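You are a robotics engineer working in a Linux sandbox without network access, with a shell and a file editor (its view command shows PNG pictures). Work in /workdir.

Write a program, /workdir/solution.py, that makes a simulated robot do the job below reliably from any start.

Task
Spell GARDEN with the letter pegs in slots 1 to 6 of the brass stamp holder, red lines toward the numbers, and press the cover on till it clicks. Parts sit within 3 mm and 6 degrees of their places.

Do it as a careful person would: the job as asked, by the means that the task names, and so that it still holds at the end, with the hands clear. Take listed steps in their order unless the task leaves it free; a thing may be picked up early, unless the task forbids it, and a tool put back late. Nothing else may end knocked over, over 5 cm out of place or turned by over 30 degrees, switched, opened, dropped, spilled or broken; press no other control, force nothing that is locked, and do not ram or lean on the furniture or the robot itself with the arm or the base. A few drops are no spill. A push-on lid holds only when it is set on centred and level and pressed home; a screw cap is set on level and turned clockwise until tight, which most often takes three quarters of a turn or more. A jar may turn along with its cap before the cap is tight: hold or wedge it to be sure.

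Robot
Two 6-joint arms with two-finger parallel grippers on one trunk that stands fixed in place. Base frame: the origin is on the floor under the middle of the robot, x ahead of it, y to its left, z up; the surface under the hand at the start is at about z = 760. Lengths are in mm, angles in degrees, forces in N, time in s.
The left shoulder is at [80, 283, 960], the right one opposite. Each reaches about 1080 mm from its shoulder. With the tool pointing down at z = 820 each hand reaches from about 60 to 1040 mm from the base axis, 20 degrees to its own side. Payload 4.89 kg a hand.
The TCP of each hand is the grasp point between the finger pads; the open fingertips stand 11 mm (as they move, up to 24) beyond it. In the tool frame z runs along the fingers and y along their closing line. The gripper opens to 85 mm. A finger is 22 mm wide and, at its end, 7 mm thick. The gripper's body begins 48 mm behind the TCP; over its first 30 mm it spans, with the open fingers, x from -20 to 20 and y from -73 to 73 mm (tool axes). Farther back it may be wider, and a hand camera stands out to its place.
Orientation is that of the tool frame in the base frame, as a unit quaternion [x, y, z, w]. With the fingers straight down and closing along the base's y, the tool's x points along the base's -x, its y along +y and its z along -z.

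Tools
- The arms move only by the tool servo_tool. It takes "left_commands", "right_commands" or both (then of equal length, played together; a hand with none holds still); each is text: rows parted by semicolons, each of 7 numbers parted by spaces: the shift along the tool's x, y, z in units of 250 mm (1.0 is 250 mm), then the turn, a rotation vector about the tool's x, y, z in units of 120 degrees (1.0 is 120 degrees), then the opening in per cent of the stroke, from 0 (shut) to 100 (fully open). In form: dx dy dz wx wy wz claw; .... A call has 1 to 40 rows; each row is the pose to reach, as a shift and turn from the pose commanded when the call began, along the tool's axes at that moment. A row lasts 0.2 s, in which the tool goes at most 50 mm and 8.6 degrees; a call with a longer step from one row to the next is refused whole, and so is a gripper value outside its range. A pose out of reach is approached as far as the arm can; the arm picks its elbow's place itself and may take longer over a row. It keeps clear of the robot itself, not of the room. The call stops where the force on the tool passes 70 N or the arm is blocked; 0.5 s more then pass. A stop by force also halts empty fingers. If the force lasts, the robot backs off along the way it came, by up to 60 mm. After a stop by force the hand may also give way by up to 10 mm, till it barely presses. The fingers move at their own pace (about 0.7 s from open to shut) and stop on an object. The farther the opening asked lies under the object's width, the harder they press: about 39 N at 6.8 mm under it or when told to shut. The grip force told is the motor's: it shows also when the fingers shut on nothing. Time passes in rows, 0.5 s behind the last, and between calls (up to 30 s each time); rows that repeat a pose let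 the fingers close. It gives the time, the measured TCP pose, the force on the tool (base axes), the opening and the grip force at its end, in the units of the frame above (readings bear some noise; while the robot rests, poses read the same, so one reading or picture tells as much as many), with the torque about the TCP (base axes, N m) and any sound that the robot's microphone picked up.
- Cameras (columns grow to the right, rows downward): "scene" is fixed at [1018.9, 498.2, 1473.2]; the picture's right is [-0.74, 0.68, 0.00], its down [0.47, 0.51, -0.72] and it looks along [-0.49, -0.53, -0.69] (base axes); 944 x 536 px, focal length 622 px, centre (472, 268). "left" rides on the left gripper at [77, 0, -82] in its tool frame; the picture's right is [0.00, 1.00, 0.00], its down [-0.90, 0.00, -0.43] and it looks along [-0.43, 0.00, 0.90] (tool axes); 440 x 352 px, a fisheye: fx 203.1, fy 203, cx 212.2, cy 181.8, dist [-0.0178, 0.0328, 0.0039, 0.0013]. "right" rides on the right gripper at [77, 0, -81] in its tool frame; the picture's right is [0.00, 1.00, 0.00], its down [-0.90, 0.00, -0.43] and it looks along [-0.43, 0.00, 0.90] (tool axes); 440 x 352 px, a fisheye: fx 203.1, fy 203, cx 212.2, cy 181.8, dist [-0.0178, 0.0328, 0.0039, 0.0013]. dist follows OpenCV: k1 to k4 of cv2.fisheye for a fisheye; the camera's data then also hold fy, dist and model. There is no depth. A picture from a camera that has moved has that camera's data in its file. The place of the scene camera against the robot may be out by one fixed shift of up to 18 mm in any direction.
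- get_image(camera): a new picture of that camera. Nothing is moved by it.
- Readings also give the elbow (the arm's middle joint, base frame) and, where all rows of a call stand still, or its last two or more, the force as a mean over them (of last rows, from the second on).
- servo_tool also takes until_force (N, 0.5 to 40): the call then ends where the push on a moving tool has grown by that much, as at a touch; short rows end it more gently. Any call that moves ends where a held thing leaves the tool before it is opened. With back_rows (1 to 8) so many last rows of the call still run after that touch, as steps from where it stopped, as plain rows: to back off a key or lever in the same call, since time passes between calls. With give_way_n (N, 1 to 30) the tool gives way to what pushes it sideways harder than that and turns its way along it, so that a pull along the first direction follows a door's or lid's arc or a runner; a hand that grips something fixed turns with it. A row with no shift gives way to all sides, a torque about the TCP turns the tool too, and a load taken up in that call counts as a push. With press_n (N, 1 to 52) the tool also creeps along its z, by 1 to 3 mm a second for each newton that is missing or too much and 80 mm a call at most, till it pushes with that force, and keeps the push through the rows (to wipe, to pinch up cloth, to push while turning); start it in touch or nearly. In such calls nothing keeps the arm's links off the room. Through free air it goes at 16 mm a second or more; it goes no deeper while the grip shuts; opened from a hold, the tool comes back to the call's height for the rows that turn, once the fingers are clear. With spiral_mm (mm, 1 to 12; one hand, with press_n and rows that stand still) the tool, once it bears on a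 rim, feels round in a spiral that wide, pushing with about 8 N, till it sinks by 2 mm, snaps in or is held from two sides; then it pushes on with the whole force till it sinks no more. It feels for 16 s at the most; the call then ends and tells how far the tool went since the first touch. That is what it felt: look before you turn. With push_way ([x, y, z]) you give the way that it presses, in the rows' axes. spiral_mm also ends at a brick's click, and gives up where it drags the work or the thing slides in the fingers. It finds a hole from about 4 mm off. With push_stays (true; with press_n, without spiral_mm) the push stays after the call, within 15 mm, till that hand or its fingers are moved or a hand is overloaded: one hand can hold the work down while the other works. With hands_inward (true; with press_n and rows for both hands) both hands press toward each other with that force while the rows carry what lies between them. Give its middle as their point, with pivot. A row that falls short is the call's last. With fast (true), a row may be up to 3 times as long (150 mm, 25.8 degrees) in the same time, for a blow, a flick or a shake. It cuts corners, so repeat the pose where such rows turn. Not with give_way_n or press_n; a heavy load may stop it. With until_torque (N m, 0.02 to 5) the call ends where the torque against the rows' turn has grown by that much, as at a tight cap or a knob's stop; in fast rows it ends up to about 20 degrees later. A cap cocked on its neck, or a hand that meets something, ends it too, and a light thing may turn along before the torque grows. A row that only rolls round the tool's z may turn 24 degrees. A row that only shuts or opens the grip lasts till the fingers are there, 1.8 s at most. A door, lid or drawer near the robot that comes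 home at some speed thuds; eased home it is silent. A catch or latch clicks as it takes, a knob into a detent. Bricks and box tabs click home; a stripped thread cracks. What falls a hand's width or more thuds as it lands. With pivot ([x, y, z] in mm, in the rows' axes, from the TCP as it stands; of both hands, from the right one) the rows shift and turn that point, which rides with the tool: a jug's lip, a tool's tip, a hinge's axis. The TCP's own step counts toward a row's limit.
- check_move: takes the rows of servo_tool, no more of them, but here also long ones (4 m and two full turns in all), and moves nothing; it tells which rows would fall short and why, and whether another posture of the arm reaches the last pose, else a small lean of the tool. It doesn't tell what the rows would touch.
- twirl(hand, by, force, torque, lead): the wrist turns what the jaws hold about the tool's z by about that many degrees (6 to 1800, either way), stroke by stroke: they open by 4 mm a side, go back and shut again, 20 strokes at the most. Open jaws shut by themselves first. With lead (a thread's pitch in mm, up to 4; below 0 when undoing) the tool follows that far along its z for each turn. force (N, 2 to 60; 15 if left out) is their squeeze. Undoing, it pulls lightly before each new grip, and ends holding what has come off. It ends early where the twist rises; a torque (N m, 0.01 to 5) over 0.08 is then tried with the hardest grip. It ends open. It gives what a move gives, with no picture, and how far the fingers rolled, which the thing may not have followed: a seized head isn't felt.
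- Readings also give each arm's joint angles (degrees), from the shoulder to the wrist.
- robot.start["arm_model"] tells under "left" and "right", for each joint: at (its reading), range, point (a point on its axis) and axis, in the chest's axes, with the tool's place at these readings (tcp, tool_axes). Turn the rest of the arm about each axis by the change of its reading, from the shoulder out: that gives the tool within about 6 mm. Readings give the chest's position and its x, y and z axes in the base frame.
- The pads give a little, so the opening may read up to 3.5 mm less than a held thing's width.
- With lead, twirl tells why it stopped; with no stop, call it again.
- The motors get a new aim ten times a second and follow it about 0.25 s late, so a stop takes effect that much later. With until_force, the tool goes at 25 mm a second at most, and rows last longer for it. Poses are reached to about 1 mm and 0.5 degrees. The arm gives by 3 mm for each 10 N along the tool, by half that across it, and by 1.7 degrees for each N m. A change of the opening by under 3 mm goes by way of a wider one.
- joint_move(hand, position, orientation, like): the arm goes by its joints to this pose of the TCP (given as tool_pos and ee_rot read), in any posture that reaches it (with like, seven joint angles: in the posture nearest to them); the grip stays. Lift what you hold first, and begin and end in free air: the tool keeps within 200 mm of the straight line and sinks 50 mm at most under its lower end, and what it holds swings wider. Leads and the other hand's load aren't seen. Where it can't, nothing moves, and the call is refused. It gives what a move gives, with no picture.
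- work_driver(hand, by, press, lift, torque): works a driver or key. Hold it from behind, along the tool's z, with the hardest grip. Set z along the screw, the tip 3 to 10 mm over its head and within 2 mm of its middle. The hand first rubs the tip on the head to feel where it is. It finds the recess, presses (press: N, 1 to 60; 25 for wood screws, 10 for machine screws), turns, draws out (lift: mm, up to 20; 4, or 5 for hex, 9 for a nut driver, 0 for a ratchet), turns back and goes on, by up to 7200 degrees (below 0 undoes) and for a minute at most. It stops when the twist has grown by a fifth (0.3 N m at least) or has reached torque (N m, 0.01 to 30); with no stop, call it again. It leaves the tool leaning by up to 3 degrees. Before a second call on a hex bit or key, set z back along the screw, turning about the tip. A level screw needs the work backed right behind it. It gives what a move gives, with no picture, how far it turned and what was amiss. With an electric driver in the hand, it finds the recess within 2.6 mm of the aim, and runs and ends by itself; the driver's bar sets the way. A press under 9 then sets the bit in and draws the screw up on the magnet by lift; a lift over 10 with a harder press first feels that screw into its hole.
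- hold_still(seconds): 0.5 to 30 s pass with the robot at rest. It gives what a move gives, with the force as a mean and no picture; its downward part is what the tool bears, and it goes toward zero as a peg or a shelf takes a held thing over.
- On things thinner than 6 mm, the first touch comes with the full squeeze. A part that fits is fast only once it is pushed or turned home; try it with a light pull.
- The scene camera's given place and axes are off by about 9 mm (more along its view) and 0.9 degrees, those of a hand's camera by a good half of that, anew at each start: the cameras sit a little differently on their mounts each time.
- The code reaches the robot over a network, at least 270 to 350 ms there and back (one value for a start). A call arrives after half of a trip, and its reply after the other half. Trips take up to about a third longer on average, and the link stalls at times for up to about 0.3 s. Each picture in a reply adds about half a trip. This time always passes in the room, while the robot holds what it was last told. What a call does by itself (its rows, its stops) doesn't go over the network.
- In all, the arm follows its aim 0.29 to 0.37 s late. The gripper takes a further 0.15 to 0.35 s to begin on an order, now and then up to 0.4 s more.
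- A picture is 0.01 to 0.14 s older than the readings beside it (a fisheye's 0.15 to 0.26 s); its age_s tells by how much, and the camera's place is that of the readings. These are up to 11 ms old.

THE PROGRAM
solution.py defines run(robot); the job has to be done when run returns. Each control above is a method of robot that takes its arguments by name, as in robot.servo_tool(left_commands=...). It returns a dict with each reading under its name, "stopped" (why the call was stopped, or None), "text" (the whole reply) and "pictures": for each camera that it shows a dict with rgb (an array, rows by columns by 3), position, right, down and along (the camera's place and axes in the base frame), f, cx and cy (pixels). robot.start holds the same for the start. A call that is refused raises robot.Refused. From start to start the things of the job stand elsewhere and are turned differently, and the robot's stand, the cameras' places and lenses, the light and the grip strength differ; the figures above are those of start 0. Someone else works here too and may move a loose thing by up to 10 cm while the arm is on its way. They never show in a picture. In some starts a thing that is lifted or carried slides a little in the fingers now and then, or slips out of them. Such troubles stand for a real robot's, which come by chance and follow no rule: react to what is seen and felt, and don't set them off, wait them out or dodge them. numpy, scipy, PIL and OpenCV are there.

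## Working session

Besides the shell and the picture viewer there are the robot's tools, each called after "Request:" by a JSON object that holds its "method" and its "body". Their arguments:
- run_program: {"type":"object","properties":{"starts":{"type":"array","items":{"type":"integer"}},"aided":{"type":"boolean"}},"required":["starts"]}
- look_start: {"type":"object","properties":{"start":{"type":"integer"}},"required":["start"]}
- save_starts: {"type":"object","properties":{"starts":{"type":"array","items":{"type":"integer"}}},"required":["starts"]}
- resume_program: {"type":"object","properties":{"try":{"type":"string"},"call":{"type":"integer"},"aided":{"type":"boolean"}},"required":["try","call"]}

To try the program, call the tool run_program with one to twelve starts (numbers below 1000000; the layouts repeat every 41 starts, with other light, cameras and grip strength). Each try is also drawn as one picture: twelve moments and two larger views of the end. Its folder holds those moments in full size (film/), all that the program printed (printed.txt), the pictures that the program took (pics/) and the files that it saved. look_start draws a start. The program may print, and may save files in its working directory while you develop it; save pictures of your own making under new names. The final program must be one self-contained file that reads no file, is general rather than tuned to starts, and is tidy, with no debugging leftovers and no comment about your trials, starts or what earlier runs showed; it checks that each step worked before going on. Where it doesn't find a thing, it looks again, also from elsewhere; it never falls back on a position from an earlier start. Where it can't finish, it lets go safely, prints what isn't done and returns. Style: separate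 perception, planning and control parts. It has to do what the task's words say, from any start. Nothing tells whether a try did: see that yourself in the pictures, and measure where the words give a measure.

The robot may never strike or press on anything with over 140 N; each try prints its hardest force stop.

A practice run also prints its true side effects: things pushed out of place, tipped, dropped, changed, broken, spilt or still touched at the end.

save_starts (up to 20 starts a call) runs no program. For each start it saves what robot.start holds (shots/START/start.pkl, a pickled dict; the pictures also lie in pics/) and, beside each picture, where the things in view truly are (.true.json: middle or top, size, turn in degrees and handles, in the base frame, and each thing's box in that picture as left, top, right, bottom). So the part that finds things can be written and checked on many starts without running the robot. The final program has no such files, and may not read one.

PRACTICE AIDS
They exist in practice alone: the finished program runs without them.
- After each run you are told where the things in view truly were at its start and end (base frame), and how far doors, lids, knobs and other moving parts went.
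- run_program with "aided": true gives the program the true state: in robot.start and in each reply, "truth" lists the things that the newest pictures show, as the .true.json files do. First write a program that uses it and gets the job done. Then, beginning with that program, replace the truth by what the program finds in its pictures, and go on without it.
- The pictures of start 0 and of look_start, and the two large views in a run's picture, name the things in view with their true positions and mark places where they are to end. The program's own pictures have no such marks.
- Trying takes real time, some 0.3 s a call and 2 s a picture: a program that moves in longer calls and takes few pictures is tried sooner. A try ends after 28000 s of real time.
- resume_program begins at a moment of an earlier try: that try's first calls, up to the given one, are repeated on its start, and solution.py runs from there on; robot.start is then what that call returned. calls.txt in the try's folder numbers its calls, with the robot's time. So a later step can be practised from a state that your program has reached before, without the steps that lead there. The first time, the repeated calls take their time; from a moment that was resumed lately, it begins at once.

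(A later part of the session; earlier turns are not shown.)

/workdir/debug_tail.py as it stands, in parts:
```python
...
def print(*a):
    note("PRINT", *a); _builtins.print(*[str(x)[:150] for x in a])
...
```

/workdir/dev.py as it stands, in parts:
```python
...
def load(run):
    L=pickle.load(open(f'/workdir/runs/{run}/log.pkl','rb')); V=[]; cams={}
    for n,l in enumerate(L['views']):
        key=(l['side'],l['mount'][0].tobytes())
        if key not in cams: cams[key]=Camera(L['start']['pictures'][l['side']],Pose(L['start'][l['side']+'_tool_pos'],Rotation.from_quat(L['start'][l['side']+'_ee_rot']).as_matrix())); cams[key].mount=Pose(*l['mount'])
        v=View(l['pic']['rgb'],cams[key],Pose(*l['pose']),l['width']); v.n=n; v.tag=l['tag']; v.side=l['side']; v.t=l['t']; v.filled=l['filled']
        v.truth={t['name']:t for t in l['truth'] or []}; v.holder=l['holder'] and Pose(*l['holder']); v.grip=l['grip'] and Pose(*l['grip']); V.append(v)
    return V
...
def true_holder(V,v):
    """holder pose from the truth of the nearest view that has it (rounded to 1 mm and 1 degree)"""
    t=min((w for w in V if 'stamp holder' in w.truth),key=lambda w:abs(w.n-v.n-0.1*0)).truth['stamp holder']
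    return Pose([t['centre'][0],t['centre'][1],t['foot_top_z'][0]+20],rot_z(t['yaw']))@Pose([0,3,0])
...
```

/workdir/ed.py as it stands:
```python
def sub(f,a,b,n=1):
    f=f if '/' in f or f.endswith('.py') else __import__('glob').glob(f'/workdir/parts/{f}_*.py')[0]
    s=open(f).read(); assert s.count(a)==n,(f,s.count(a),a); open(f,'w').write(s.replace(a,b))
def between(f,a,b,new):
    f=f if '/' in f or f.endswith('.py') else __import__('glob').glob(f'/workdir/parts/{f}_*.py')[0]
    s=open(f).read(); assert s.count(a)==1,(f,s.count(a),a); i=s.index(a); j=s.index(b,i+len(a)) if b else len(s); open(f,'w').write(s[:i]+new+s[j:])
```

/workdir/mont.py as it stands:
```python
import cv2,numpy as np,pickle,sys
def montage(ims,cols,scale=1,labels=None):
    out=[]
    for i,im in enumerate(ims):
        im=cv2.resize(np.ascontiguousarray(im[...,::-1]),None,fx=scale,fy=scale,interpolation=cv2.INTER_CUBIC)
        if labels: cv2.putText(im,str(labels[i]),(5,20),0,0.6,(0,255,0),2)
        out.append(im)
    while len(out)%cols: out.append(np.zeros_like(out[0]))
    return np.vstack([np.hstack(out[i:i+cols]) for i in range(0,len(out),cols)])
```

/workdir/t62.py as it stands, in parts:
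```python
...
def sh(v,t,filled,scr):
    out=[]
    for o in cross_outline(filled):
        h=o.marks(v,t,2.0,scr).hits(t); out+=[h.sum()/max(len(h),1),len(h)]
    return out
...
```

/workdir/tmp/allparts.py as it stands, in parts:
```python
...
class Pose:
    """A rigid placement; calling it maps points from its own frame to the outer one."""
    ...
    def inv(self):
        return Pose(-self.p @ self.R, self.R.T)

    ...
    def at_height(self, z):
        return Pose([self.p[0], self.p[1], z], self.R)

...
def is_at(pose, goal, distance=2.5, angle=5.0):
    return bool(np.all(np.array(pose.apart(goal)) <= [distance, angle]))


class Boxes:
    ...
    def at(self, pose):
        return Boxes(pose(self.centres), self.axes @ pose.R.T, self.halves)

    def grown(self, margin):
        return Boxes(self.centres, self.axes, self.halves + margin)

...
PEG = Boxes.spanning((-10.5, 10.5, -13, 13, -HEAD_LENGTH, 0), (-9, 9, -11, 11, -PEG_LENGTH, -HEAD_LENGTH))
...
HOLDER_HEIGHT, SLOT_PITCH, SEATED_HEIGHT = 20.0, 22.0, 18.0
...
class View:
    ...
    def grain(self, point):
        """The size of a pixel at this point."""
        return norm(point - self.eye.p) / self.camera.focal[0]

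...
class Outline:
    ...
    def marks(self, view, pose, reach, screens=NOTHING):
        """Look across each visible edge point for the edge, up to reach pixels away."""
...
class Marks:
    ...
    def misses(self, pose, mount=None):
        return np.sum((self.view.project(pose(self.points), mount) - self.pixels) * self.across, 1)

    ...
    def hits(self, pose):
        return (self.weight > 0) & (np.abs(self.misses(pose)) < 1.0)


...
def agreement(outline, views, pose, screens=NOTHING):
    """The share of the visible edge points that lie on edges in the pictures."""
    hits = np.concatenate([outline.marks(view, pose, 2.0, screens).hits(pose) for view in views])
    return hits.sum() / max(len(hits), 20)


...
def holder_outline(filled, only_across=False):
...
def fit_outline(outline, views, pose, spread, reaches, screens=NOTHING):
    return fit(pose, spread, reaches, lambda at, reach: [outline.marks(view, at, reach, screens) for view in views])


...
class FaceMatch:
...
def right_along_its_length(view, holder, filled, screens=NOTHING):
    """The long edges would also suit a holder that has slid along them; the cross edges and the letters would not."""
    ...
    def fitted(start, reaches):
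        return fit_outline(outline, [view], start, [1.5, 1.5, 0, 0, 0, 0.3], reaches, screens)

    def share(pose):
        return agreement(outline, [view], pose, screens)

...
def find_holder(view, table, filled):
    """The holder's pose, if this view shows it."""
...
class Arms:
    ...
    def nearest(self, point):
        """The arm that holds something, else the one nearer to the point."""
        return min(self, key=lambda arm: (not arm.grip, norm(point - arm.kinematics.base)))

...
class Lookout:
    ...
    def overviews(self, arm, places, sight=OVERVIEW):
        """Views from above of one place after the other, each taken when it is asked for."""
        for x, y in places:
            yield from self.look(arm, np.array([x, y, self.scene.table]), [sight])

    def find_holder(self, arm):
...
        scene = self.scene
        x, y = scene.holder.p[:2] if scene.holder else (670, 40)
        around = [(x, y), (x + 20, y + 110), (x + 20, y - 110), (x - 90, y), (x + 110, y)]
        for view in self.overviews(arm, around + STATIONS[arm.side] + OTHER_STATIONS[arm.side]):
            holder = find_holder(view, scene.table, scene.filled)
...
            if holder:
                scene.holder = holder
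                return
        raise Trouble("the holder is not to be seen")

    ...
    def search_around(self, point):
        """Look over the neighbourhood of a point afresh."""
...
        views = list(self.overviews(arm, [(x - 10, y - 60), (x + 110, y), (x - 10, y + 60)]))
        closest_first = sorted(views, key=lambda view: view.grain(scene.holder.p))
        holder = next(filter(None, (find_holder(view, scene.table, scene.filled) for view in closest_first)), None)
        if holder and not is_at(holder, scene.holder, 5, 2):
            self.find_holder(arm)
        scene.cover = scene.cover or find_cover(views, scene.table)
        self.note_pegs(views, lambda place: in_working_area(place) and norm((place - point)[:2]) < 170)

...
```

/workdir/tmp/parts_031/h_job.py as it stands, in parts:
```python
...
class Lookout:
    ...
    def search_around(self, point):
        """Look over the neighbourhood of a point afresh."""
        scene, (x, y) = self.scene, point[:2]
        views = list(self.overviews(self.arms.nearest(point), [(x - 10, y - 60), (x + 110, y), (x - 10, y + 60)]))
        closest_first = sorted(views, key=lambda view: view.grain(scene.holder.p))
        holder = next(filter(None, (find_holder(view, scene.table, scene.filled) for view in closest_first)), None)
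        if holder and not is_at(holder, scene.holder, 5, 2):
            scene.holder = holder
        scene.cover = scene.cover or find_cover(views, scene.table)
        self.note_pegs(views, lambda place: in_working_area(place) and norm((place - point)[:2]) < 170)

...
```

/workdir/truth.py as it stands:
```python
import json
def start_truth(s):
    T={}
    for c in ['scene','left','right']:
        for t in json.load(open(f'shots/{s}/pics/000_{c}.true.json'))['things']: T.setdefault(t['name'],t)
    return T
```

```bash
cd /workdir && python - <<'P'
from ed import *
sub('h','''    def find_holder(self, arm):
        scene = self.scene
''','''    def find_holder(self, arm):
        """Search for the holder; where it shows only far off, look again from right above it."""
        scene = self.scene
''')
sub('h','''            holder = find_holder(view, scene.table, scene.filled)
            if holder:
                scene.holder = holder
                return
''','''            holder = find_holder(view, scene.table, scene.filled)
            if holder and view.grain(holder.p) > 1.3:
                closer = next(self.overviews(arm, [holder.p[:2]]), None)
                holder = closer and find_holder(closer, scene.table, scene.filled)
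            if holder:
                scene.holder = holder
                return
''')
sub('h','''        scene, (x, y) = self.scene, point[:2]
        views = list(self.overviews(self.arms.nearest(point), [(x - 10, y - 60), (x + 110, y), (x - 10, y + 60)]))
''','''        scene, arm, (x, y) = self.scene, self.arms.nearest(point), point[:2]
        views = list(self.overviews(arm, [(x - 10, y - 60), (x + 110, y), (x - 10, y + 60)]))
''')
sub('h','''        if holder and not is_at(holder, scene.holder, 5, 2):
            scene.holder = holder
''','''        if holder and not is_at(holder, scene.holder, 5, 2):
            self.find_holder(arm)
''')
P
cat > t66.py <<'P'
from dev import *
for run,n in (('030_start103',65),('031_start120',47)):
    V=load(run); v=V[n]; filled=v.filled; H=true_holder(V,v).at_height(v.holder.p[2]); scr=PEG.at(v.tool@v.grip.inv()).grown(1.0); o=holder_outline(filled)
    f=lambda s,r: fit_outline(o,[v],s,[1.5,1.5,0,0,0,.3],r,scr); sh=lambda p:(lambda h:'%d/%d'%(h.sum(),len(h)))(o.marks(v,p,2.0,scr).hits(p))
    p=f(H,(2,2,2)); print(run,sh(p),[sh(f(p@Pose([22*c,0,0]),(2,2))) for c in (-2,-1,1,2)],right_along_its_length(v,p,filled,scr))
P
python t66.py
```

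```text
030_start103 80/89 ['66/86', '72/82', '58/68', '57/60'] True
031_start120 41/55 ['15/19', '23/27', '37/76', '35/92'] True
```

```bash
cd /workdir && python - <<'P'
from ed import *
between('e','''    def share(pose):
        return agreement(outline, [view], pose, screens)''','def find_holder(','''    def misses(pose):
        hits = outline.marks(view, pose, 2.0, screens).hits(pose)
        return (np.sum(~hits) + 8) / (len(hits) + 8)

    pose = min((fitted(holder, reaches) for reaches in ((2, 2, 2), (5, 3, 2, 2))), key=misses)
    by_whole_slots = min(misses(fitted(pose @ Pose([SLOT_PITCH * count, 0, 0]), (2, 2))) for count in (-2, -1, 1, 2))
    suits = agreement(outline, [view], pose, screens) > 0.65 and misses(pose) < by_whole_slots + 0.05
    return pose if suits and right_along_its_length(view, pose, filled, screens) else None


''')
P
python t61.py 023 030 > tmp/o61.txt & sleep 3; python t61.py 031 019 > tmp/o61b.txt; wait; cut -c1-150 tmp/o61.txt | head -22; cut -c1-150 tmp/o61b.txt | head -22
```

```text
0 [48, 0, 96, 3] none visible 0 
1 [72, 0, 144, 2] none visible 0 [-0.44 -0.43 -0.38  0.49]
2 [72, 0, 144, 0] none visible 0 [-0.34 -0.34 -0.04  0.67]
3 [72, 0, 144, 2] none visible 0 [-0.57 -0.32  0.25  0.97]
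4 [72, 0, 144, 0] none visible 0 [-0.18 -0.09  0.05  0.96]
5 [73, 0, 146, 1] none visible 0 [-0.17  0.03  0.36  0.96]
6 [92, 0, 184, 0] none visible 0 [0.69 0.72 0.76 0.97]
0 0 [-21.71  -0.01] nan 0.94
0 0 [-22.15   0.83] nan 0.91
0 0 [65.45 -0.01] nan 0.86
1 0 [-22.5    0.53] 0.35 0.91
1 0 [-22.31   0.29] 0.38 0.84
3 0 [-57.62   1.01] 0.44 0.79
3 0 [-58.98   0.88] 0.41 0.81
5 0 [-68.42   0.37] 0.56 0.75
5 0 [-68.42   0.37] 0.56 0.75
3 0 [-57.62   1.01] 0.44 0.79
3 0 [-58.98   0.88] 0.41 0.81
1 0 [-22.31   0.29] 0.38 0.84
1 0 [-22.5    0.53] 0.35 0.91
0 0 [-21.71  -0.01] nan 0.94
0 0 [-22.15   0.83] nan 0.91
LOST 019_start59 52 letter/insert/fit_in/sight_peg (0, 1, 2, 3)
LOST 019_start59 55 letter/insert/fit_in/sight_peg (0, 1, 2, 3, 4)
0 [48, 0, 96, 6] none visible 0 
1 [72, 0, 144, 5] none visible 0 [-0.52 -0.42 -0.36  0.37]
2 [72, 0, 144, 0] none visible 0 [-0.37 -0.36 -0.23  0.71]
3 [72, 0, 144, 3] none visible 0 [-0.19 -0.13 -0.07  0.96]
4 [72, 1, 144, 0] none visible 0 [-0.33 -0.24 -0.13  0.96]
5 [87, 1, 174, 2] none visible 0 [-0.36 -0.21  0.49  0.95]
6 [109, 0, 218, 0] none visible 0 [0.64 0.7  0.74 0.97]
0 0 [-22.24   0.27] nan 0.95
0 0 [-21.63   0.56] nan 0.93
0 0 [-23.01  -0.39] nan 0.90
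0 0 [-23.02  -0.37] nan 0.90
0 0 [65.79  0.62] nan 0.85
0 0 [22.07  0.45] nan 0.88
1 0 [-22.37  -0.02] -0.11 0.84
1 0 [64.42  0.4 ] -0.12 0.71
1 0 [65.12 -0.44] 0.18 0.81
1 0 [-21.15   0.38] -0.33 0.89
1 0 [-21.99  -0.2 ] 0.26 0.91
3 0 [-57.84  -0.9 ] 0.26 0.71
3 0 [-59.32  -1.09] 0.45 0.79
```

```bash
cd /workdir && awk 'length>120 {print FILENAME": "FNR": "length}' parts/*.py; wc -l parts/*.py; cat build.sh; diff -r parts tmp/parts_031 | head -200
```

```text
  155 parts/a_geometry.py
   65 parts/b_shapes.py
  271 parts/c_views.py
  185 parts/d_holder.py
  345 parts/e_pegs.py
  354 parts/f_planning.py
  106 parts/g_control.py
  490 parts/h_job.py
 1971 total
#!/bin/bash
# build.sh [final]
cd /workdir; cat parts/[a-y]_*.py > solution.py; [ "$1" = final ] || cat debug_tail.py >> solution.py; python -m py_compile solution.py && wc -l solution.py
diff -r parts/d_holder.py tmp/parts_031/d_holder.py
24c24
< def holder_outline(filled, only_across=False):
---
> def holder_outline(filled):
30c30
<     return Outline(edges[1::2] if only_across else edges, 5.0, brighter_inside, solid=heads.grown(np.array([0, 6, 0])))
---
>     return Outline(edges, 5.0, brighter_inside, solid=heads.grown(np.array([0, 6, 0])))
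diff -r parts/e_pegs.py tmp/parts_031/e_pegs.py
308,316d307
< def right_along_its_length(view, holder, filled, screens=NOTHING):
<     """The long edges would also suit a holder that has slid along them; the cross edges and the letters would not."""
<     edges = holder_outline(filled, only_across=True).marks(view, holder, 2.0, screens).hits(holder)
<     reads = [(match.likeness(holder @ seat(slot)), list(GLYPHS).index(WORD[slot])) for slot in filled
<              for match in face_matches([view], holder @ seat(slot), screens)]
<     letters = [likeness[due] >= max(0.6, likeness.max()) for likeness, due in reads]
<     return (len(edges) < 5 or edges.mean() > 0.55) and (len(letters) < 2 or np.mean(letters) >= 0.5)
< 
< 
321,326c312,313
<     def fitted(start, reaches):
<         return fit_outline(outline, [view], start, [1.5, 1.5, 0, 0, 0, 0.3], reaches, screens)
< 
<     def misses(pose):
<         hits = outline.marks(view, pose, 2.0, screens).hits(pose)
<         return (np.sum(~hits) + 8) / (len(hits) + 8)
---
>     def share(pose):
>         return agreement(outline, [view], pose, screens)
328,331c315,318
<     pose = min((fitted(holder, reaches) for reaches in ((2, 2, 2), (5, 3, 2, 2))), key=misses)
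<     by_whole_slots = min(misses(fitted(pose @ Pose([SLOT_PITCH * count, 0, 0]), (2, 2))) for count in (-2, -1, 1, 2))
<     suits = agreement(outline, [view], pose, screens) > 0.65 and misses(pose) < by_whole_slots + 0.05
<     return pose if suits and right_along_its_length(view, pose, filled, screens) else None
---
>     pose = max((fit_outline(outline, [view], holder, [1.5, 1.5, 0, 0, 0, 0.3], reaches, screens)
>                 for reaches in ((2, 2, 2), (5, 3, 2, 2))), key=share)
>     by_whole_slots = max(share(pose @ Pose([SLOT_PITCH * count, 0, 0])) for count in (-2, -1, 1, 2))
>     return pose if share(pose) > max(0.65, by_whole_slots - 0.04) else None
344,345c331
<     found = score > 0.25 and share > 0.6 and right_along_its_length(view, pose, filled)
<     return pose.at_height(table + HOLDER_HEIGHT) if found else None
---
>     return pose.at_height(table + HOLDER_HEIGHT) if score > 0.25 and share > 0.6 else None
diff -r parts/h_job.py tmp/parts_031/h_job.py
81d80
<         """Search for the holder; where it shows only far off, look again from right above it."""
87,89d85
<             if holder and view.grain(holder.p) > 1.3:
<                 closer = next(self.overviews(arm, [holder.p[:2]]), None)
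<                 holder = closer and find_holder(closer, scene.table, scene.filled)
159,160c155,156
<         scene, arm, (x, y) = self.scene, self.arms.nearest(point), point[:2]
<         views = list(self.overviews(arm, [(x - 10, y - 60), (x + 110, y), (x - 10, y + 60)]))
---
>         scene, (x, y) = self.scene, point[:2]
>         views = list(self.overviews(self.arms.nearest(point), [(x - 10, y - 60), (x + 110, y), (x - 10, y + 60)]))
164c160
<             self.find_holder(arm)
---
>             scene.holder = holder
```

```bash
cd /workdir && ./build.sh && cp -r parts tmp/parts_032 && cat parts/h_job.py
```

```text
2053 solution.py


class Arms:
    """Both arms. One works at a time, while the other waits at its own side."""

    def __init__(self, robot, scene):
        self.scene = scene
        self.by_side = {side: Arm(robot, side) for side in ("left", "right")}
        self.parked = set()

    def __iter__(self):
        return iter(self.by_side.values())

    def __getitem__(self, side):
        return self.by_side[side]

    def nearest(self, point):
        """The arm that holds something, else the one nearer to the point."""
        return min(self, key=lambda arm: (not arm.grip, norm(point - arm.kinematics.base)))

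    def park(self, arm):
        if arm not in self.parked:
            base = arm.kinematics.base
            place = [base[0] + 440, base[1] + 110 * np.sign(base[1]), self.scene.table + 220]
            arm.travel(Pose(place, DOWN), self.scene.table + TRAVEL_HEIGHT)
            self.parked.add(arm)

    def go(self, arm, goal, opening=FULL_OPENING):
        for other in self:
            if other is not arm:
                self.park(other)
        self.parked.discard(arm)
        if not arm.grip:
            arm.opening = opening
        arm.travel(goal, self.scene.table + TRAVEL_HEIGHT)


# ======================================================================================
# Looking about
# ======================================================================================

# A sight is the camera's distance from what it aims at, and the tool's yaw and tilt.
OVERVIEW = (255, 0, 0)
SEARCH_SIGHTS = [OVERVIEW, (205, 0, 0), (220, 0, 20), (220, 0, -20)]
STATIONS = {"left": [(805, 60), (615, 60), (615, 250), (805, 250), (805, 440), (615, 440)],
            "right": [(805, -130), (615, -130), (615, -340), (805, -340)]}
OTHER_STATIONS = {"left": [(700, -20), (560, 150), (850, 150), (700, 350), (560, 540), (780, 560)],
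                  "right": [(560, -40), (850, -40), (700, -240), (560, -460), (800, -460)]}
CALIBRATION_VIEWS = [((215, 0, 0), 0), ((215, 0, 0), 130), ((215, 0, 0), -130), ((160, 0, 25), 0), ((190, 0, -20), 0),
                     ((150, -80, 0), 0), ((150, 80, 0), 0)]  # a sight, and how far left of the holder it aims


def in_working_area(point):
    return 420 < point[0] < 930 and abs(point[1]) < 660


class Lookout:
    """Takes the hands' cameras about and keeps the scene up to date."""

    def __init__(self, arms, scene, planner):
        self.arms, self.scene, self.planner = arms, scene, planner
        self.search_sights = itertools.cycle(SEARCH_SIGHTS)

    def look(self, arm, target, sights):
        """Views of a point from those sights that the arm can take."""
        views = []
        for sight in sights:
            tool = self.planner.viewpoint(arm.side, arm.camera.mount, target, *sight)
            if tool:
                tool = tool.at_height(max(tool.p[2], self.scene.table + TRAVEL_HEIGHT)) if arm.grip else tool
                self.arms.go(arm, tool)
                views.append(arm.photograph())
        return views

    def overviews(self, arm, places, sight=OVERVIEW):
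        """Views from above of one place after the other, each taken when it is asked for."""
        for x, y in places:
            yield from self.look(arm, np.array([x, y, self.scene.table]), [sight])

    def find_holder(self, arm):
        """Search for the holder; where it shows only far off, look again from right above it."""
        scene = self.scene
        x, y = scene.holder.p[:2] if scene.holder else (670, 40)
        around = [(x, y), (x + 20, y + 110), (x + 20, y - 110), (x - 90, y), (x + 110, y)]
        for view in self.overviews(arm, around + STATIONS[arm.side] + OTHER_STATIONS[arm.side]):
            holder = find_holder(view, scene.table, scene.filled)
            if holder and view.grain(holder.p) > 1.3:
                closer = next(self.overviews(arm, [holder.p[:2]]), None)
                holder = closer and find_holder(closer, scene.table, scene.filled)
            if holder:
                scene.holder = holder
                return
        raise Trouble("the holder is not to be seen")

    def follow_holder(self, arm, view, screens=NOTHING):
        """Refit the holder to a view; if it has been moved, find it again and give False."""
        holder = track_holder(view, self.scene.holder, self.scene.filled, screens)
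        if holder:
            self.scene.holder = holder
        else:
            self.find_holder(arm)
        return holder is not None

    def calibrate(self, arm):
        """Measure how the camera sits on the hand, from views all round the empty holder."""
        scene = self.scene
        for attempt in range(4):
            if attempt or not scene.holder:
                self.find_holder(arm)
            views = []
            for (distance, yaw, tilt), aside in CALIBRATION_VIEWS:
                sight = distance + 10 * attempt, yaw + 12 * attempt, tilt
                views += self.look(arm, scene.holder.p + [0, aside, 0], [sight])
            bodies = [spot_holder(view, scene.table)[0] for view in views]
            middle = np.median([body.p for body in bodies], 0)
            pairs = [(view, body) for view, body in zip(views, bodies) if norm(body.p - middle) < 30]
            if len(pairs) >= 6 - attempt // 2:
                holder, share = calibrate(arm.camera, *zip(*pairs), scene.table)
                if share > 0.75 - 0.05 * attempt:
                    scene.holder, scene.table = holder, holder.p[2] - HOLDER_HEIGHT
                    return
                arm.camera.mount = arm.camera.given_mount
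        raise Trouble(f"the {arm.side} camera could not be calibrated")

    def first_survey(self):
        views = []
        for arm in self.arms:
            self.calibrate(arm)
            views += self.overviews(arm, STATIONS[arm.side])
        self.note_all(views)
        self.scene.spare_homes = {peg.letter: peg.pose for peg in self.scene.pegs
                                  if peg.letter and peg.letter not in WORD and peg.upright}

    def survey(self, stations):
        """Look over the whole working area again, each time from another sight."""
        sight = next(self.search_sights)
        self.note_all([view for arm in self.arms for view in self.overviews(arm, stations[arm.side], sight)])

    def note_all(self, views):
        self.scene.cover = find_cover(views, self.scene.table, self.scene.cover) or self.scene.cover
        self.scene.spots = even_spots(views, self.scene.table)
        self.note_pegs(views, in_working_area)

    def note_pegs(self, views, wanted):
        """Enter the pegs that the views show, and drop those that they speak against."""
        found = find_pegs(views, self.scene.table, wanted, self.scene.holder, self.scene.filled)
        letters, kept = {peg.letter for peg in found} - {None}, []
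        for old in self.scene.pegs:
            twin = next((peg for peg in found if norm(peg.middle - old.middle) < 18), None)
            seen = best_views(views, old.middle, 2)
            if twin:
                twin.letter = twin.letter or (None if old.letter in letters else old.letter)
            elif old.letter not in letters and not (wanted(old.middle) and seen and evidence_for(seen, old.pose) < 0.3):
                kept.append(old)
        self.scene.pegs = kept + found

    def search_around(self, point):
        """Look over the neighbourhood of a point afresh."""
        scene, arm, (x, y) = self.scene, self.arms.nearest(point), point[:2]
        views = list(self.overviews(arm, [(x - 10, y - 60), (x + 110, y), (x - 10, y + 60)]))
        closest_first = sorted(views, key=lambda view: view.grain(scene.holder.p))
        holder = next(filter(None, (find_holder(view, scene.table, scene.filled) for view in closest_first)), None)
        if holder and not is_at(holder, scene.holder, 5, 2):
            self.find_holder(arm)
        scene.cover = scene.cover or find_cover(views, scene.table)
        self.note_pegs(views, lambda place: in_working_area(place) and norm((place - point)[:2]) < 170)

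    def examine(self, peg):
        """Look at a peg closely, from the side of its letter if it lies."""
        face, middle = peg.pose.R[:, 2], peg.middle
        yaw = heading(-face) if abs(face[2]) < 0.9 else 0.0
        arm = self.arms.nearest(middle)
        views = self.look(arm, middle, [(165, yaw - 35, -15), (150, yaw, 25), (165, yaw + 35, -15)])
        if len(views) < 2:
            views += self.look(arm, middle, [(160, -60, 0), (160, 60, 0)])
        self.note_pegs(views, lambda place: norm((place - middle)[:2]) < 75)
        for other in self.scene.pegs:
            other.examined |= norm(other.middle - middle) < 25

    def candidate(self, letter):
        """The peg with this letter, else a fallen one whose letter is hidden; examined if it isn't upright."""
        scene = self.scene
        for stations in (None, OTHER_STATIONS, STATIONS):
            if stations:
                self.survey(stations)
            for _ in range(12):
                peg = scene.peg(letter)
                if peg and (peg.upright or peg.examined):
                    return peg
                doubtful = [other for other in scene.pegs if not other.examined and (stations or not other.letter)]
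                peg = peg or min(doubtful, key=lambda other: other.likeness, default=None)
                if not peg:
                    break
                self.examine(peg)
            hidden = [peg for peg in scene.pegs if not peg.letter and not peg.upright]
            if hidden:
                return max(hidden, key=lambda peg: peg.evidence)
        raise Trouble(f"the peg {letter} is not to be seen")

    def examine_cover(self):
        """Look at the cover closely from several sides, searching for it if it isn't where it was."""
        scene = self.scene
        for attempt, stations in enumerate((None, None, OTHER_STATIONS, STATIONS, None)):
            if stations:
                self.survey(stations)
            if scene.cover:
                place, yaw = scene.cover.p, wrap(2 * scene.cover.yaw + 180) / 2 + 20 * attempt
                sights = [(165, yaw - 50, 0), (185, yaw, -20), (170, yaw, 30), (165, yaw + 50, 0)]
                views = self.look(self.arms.nearest(place), place, sights)
                scene.cover = find_cover(views, scene.table, scene.cover, 0.55 - 0.03 * attempt)
                if scene.cover:
                    return
                self.search_around(place)
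        raise Trouble("the cover is not to be seen")


# ======================================================================================
# The job
# ======================================================================================

SHANK_LENGTH = PEG_LENGTH - HEAD_LENGTH
PIN_HEIGHT = 15.0


class Job:
    """Sets the six pegs and then the cover, checking each step and taking it up again if it failed."""

    def __init__(self, robot):
        self.scene = Scene()
        self.arms = Arms(robot, self.scene)
        self.planner = Planner(self.scene, {arm.side: arm.kinematics for arm in self.arms})
        self.lookout = Lookout(self.arms, self.scene, self.planner)
        self.covered, self.letter_in_hand = False, None
        self.doubted, self.missed, self.patience = [], [], 20

    def do(self):
        if not self.persist(self.lookout.first_survey, tries=2):
            return
        for _ in range(3):
            for slot in range(len(WORD)):
                if slot not in self.scene.filled:
                    self.persist(self.set_letter, slot)
            if self.persist(self.proofread) and len(self.scene.filled) == len(WORD):
                self.covered = self.persist(self.set_cover)
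                break
        for letter in self.scene.spare_homes:
            self.persist(self.restore, letter)

    def persist(self, step, *arguments, tries=5):
        """Run a step until it works, tidying up after each failure; False if it never does."""
        for _ in range(min(tries, self.patience)):
            try:
                self.tidy_up()
                step(*arguments)
                return True
            except (Trouble, ValueError, IndexError) as trouble:
                print(f"{step.__name__}: {trouble}")
                self.patience -= 1
                if getattr(trouble, "place", None) is not None:
                    self.doubted.append(trouble.place)
        return False

    def tidy_up(self):
        """Put down whatever a hand still holds, and look where things may have changed."""
        for arm in self.arms:
            if arm.grip:
                self.put_down(arm, self.planner.refuges(arm.side, arm.grip, arm.pose))
        while self.doubted:
            self.lookout.search_around(self.doubted.pop())

    def finish(self):
        self.doubted, self.patience = [], 4
        for arm in self.arms:
            self.persist(self.arms.park, arm, tries=2)
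        undone = [f"{letter} is not in slot {slot + 1}" for slot, letter in enumerate(WORD)
                  if slot not in self.scene.filled]
        undone += [] if self.covered else ["the cover is not on"]
        print("Not done: " + "; ".join(undone) if undone else f"{WORD} is set and the cover has clicked on.")

    # ---- Taking and putting down

    def take(self, arm, tool, grip):
        """Go in along the fingers to this pose and close on the thing there."""
        entry = arm.aim
        above = tool @ Pose([0, 0, (tool.inv() @ entry).p[2] + 4])
        arm.feel([(above, 4.0), (tool @ Pose([0, 0, -4]), 4.0), (tool, 2.0)], force=4)
        opening = arm.opening
        if norm(arm.pose.p - tool.p) > 5:
            problem = "a finger met something"
        elif not arm.close_on(grip, tool):
            problem = "the fingers closed on nothing"
        else:
            return
        self.planner.failed.append(tool)
        self.release(arm, opening)
        raise Trouble(problem, tool.p)

    def release(self, arm, opening):
        """Open the fingers and draw them back until they are clear."""
        arm.open(opening)
        arm.play(line(arm.aim, self.planner.approach(arm.aim, opening), 10.0))

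    def put_down(self, arm, places):
        """Lower what the hand holds onto the first of these places that is free; no place is tried twice."""
        grip = arm.grip
        for place in itertools.islice(places, 4):
            tool = place @ grip.tool
            self.arms.go(arm, tool.shifted(SAFE_HEIGHT * UP))
            landed = arm.feel([(tool.shifted((BOARD_HEIGHT + 3) * UP), 5.0), (tool.shifted(-8 * UP), 1.5)], force=3)
            self.scene.spots = [spot for spot in self.scene.spots if norm((spot - place.p)[:2]) > 35]
            if landed and arm.pose.p[2] < tool.p[2] + BOARD_HEIGHT + 6:
                rest = arm.pose @ grip.tool.inv()
                self.release(arm, grip.width + 10)
                if grip.solid is COVER:
                    self.scene.cover = rest
                else:
                    self.scene.pegs.append(Peg(rest, self.letter_in_hand))
                return
        raise Trouble("there is no free place to put something down")

    def above(self, arm, place, height):
        """The tool's pose that holds its load this high above a place in the holder's frame."""
        return (self.scene.holder @ place).shifted(height * UP) @ arm.grip.tool

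    def measure_load(self, arm):
        """Measure how the load sits in the fingers; gives the view, and the load as it stands in it."""
        view, grip = arm.photograph(), arm.grip
        pose = arm.pose @ grip.tool.inv()
        pose = find_held_cover(view, pose) if grip.solid is COVER else find_held_peg(view, pose, self.letter_in_hand)
        if not pose:
            raise Trouble(f"what the {arm.side} hand holds sits badly in the fingers")
        grip.tool = pose.inv() @ arm.pose
        return view, grip.solid.at(pose).grown(1.0)

    def sight(self, arm):
        """Measure the load and the holder in one picture; False if the holder had been moved."""
        return self.lookout.follow_holder(arm, *self.measure_load(arm))

    def fit_in(self, arm, place, depth, slack):
        """Lower the arm's load to within slack of a place in the holder's frame; slot or pins guide its last depth.

        A load that jams is set level again, drawn out, and tried anew a little turned.
        """
        def lower(force, *legs):
            return arm.feel([(self.above(arm, aim, height), step) for height, step in legs], force)

        def left_to_go():
            return arm.pose.p[2] - self.above(arm, place, 0).p[2]

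        for turn in (0.0, 0.8, -0.8, 0.0):
            aim = place @ Pose(R=rot_z(turn))
            self.arms.go(arm, self.above(arm, aim, SAFE_HEIGHT - HOLDER_HEIGHT + depth))
            if not self.sight(arm) or lower(4, (depth + 26, 4.0), (depth + 5, 4.0)) or not self.sight(arm):
                continue
            lower(4, (depth + 3, 1.0))
            lower(8, (depth + 1, 1.5), (depth - 5, 1.5), (-4, 3.0))
            if abs(left_to_go() - depth) < 6:
                arm.search(force=10, width=4)
            if left_to_go() < slack:
                return
            self.measure_load(arm)
            lower(12, (max(left_to_go(), 0) + 1, 1.0), (depth + 5, 1.5))
        raise Trouble("the way into the holder is not free", self.scene.holder.p)

    # ---- The pegs

    def fetch(self, letter, grips, goal):
        """Get a peg into a hand that can bring it to goal(), regripping as needed; None if it is there already."""
        for _ in range(10):
            peg = self.lookout.candidate(letter)
            if peg.letter == letter and is_at(peg.pose, goal()):
                return None
            pickup = peg.upright and self.planner.delivery(peg.pose, grips, goal(), self.scene.solids(peg))
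            if pickup:
                return self.pick_peg(peg, pickup)
            plan = self.planner.regrip(peg, grips, goal())
            if not plan:
                raise Trouble("a peg lies where no hand can take it", peg.middle)
            self.put_down(self.pick_peg(peg, plan[0]), plan[1])
        raise Trouble(f"the peg {letter} does not come to stand")

    def set_letter(self, slot):
        scene = self.scene
        arm = self.fetch(WORD[slot], setting_grips(slot, scene.filled), lambda: scene.seat(slot))
        if arm:
            self.insert(arm, slot)
        else:
            scene.pegs.remove(scene.peg(WORD[slot]))
        scene.filled = tuple(sorted(scene.filled + (slot,)))

    def restore(self, letter):
        """Stand a spare peg back in its place if something that fell has upset it."""
        home, peg = self.scene.spare_homes[letter], self.scene.peg(letter)
        upset = not peg or not is_at(peg.pose, home, 35, 20)
        if upset and any(norm((place - home.p)[:2]) < 170 for arm in self.arms for place in arm.losses):
            arm = self.fetch(letter, PLAIN_GRIPS, lambda: home)
            if arm:
                self.put_down(arm, [home.at_height(self.scene.table + PEG_LENGTH)])

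    def pick_peg(self, peg, pickup):
        """Take a last look at a peg and grip it; gives the arm that holds it.

        Where that look misses the peg but a search then finds it in the same place, the search is believed.
        """
        arm, scene = self.arms[pickup.side], self.scene
        self.arms.go(arm, self.planner.approach(peg.pose @ pickup.grip.tool, pickup.opening), pickup.opening)
        seen = confirm_peg(arm.photograph(), peg, scene.table, scene.solids(peg))
        if not seen and all(norm(peg.middle - place) > 5 for place in self.missed):
            self.missed.append(peg.middle)
            raise Trouble("the peg is not where it was", peg.middle)
        seen = seen or peg
        scene.pegs[scene.pegs.index(peg)] = seen
        if seen.letter != peg.letter or seen.pose.apart(peg.pose)[1] > 25:
            raise Trouble("the peg is not as it was read")
        self.take(arm, seen.pose @ pickup.grip.tool, pickup.grip)
        scene.pegs.remove(seen)
        self.letter_in_hand = seen.letter
        return arm

    def insert(self, arm, slot):
        place = seat(slot).shifted([0.6 * free_side(slot, self.scene.filled), 0, 0])
        self.fit_in(arm, place, SHANK_LENGTH, SHANK_LENGTH - 6)
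        self.release(arm, arm.grip.width + 8)
        self.check_seated(arm, slot)

    def check_seated(self, arm, slot):
        scene, view = self.scene, arm.photograph()
        scene.holder = track_holder(view, scene.holder, scene.filled + (slot,)) or scene.holder
        peg = refine_peg([view], scene.seat(slot))
        if peg.letter != WORD[slot] or not is_at(peg.pose, scene.seat(slot)):
            raise Trouble("the peg is not down in its slot", scene.holder.p)

    def proofread(self):
        """Read the word in the holder; a slot that doesn't show its letter counts as empty again."""
        scene = self.scene
        arm = self.arms.nearest(scene.cover.p if scene.cover else scene.holder.p)
        yaw = wrap(2 * scene.holder.yaw + 180) / 2
        views = self.lookout.look(arm, scene.holder.p, [(160, yaw, 15)])
        if not views or not self.lookout.follow_holder(arm, views[0]):
            raise Trouble("the holder is not where it was")
        likeness = letters_seated(views, scene.holder, scene.filled)
        scene.filled = tuple(slot for slot in scene.filled if not 0 < likeness[slot] < 0.7)

    # ---- The cover

    def set_cover(self):
        for _ in range(5):
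            self.lookout.examine_cover()
            plan = self.planner.cover_delivery(self.scene.cover)
            if plan:
                self.press_on(self.pick_cover(plan[0]), plan[1])
                return
            plan = self.planner.cover_relay()
            if not plan:
                raise Trouble("the cover lies where no hand can take it")
            self.put_down(self.pick_cover(plan[0]), plan[1])
        raise Trouble("the cover does not come to stand")

    def pick_cover(self, pickup):
        arm, scene = self.arms[pickup.side], self.scene
        opening = pickup.opening + 4
        self.arms.go(arm, self.planner.approach(scene.cover @ pickup.grip.tool, opening), opening)
        cover, plate, knob = fit_cover([arm.photograph()], scene.cover, [1, 1, 0.5, 0, 0.5, 1], (3, 2, 2))
        if max(plate, knob) < 0.4:
            raise Trouble("the cover is not as it was seen")
        self.take(arm, cover @ pickup.grip.tool, pickup.grip)
        scene.cover = None
        return arm

    def press_on(self, arm, place):
        """Set the cover on its pins and press, harder each time, until it clicks or else holds against a light pull."""
        arm.sounds.clear()
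        self.fit_in(arm, place, PIN_HEIGHT, 5.0)
        for force in (12, 25, 40):
            arm.feel([(self.above(arm, place, -force / 3 - 5), 1.5)], force)
            if any("snap" in sound or "click" in sound for sound in arm.sounds):
                break
        else:
            arm.play(line(arm.aim, self.above(arm, place, 0), 3.0))
            if not arm.feel([(self.above(arm, place, PIN_HEIGHT + 5), 1.5)], force=5):
                raise Trouble("the cover does not click", self.scene.holder.p)
        self.release(arm, arm.grip.width + 16)


def run(robot):
    job = Job(robot)
    try:
        job.do()
    finally:
        job.finish()
```

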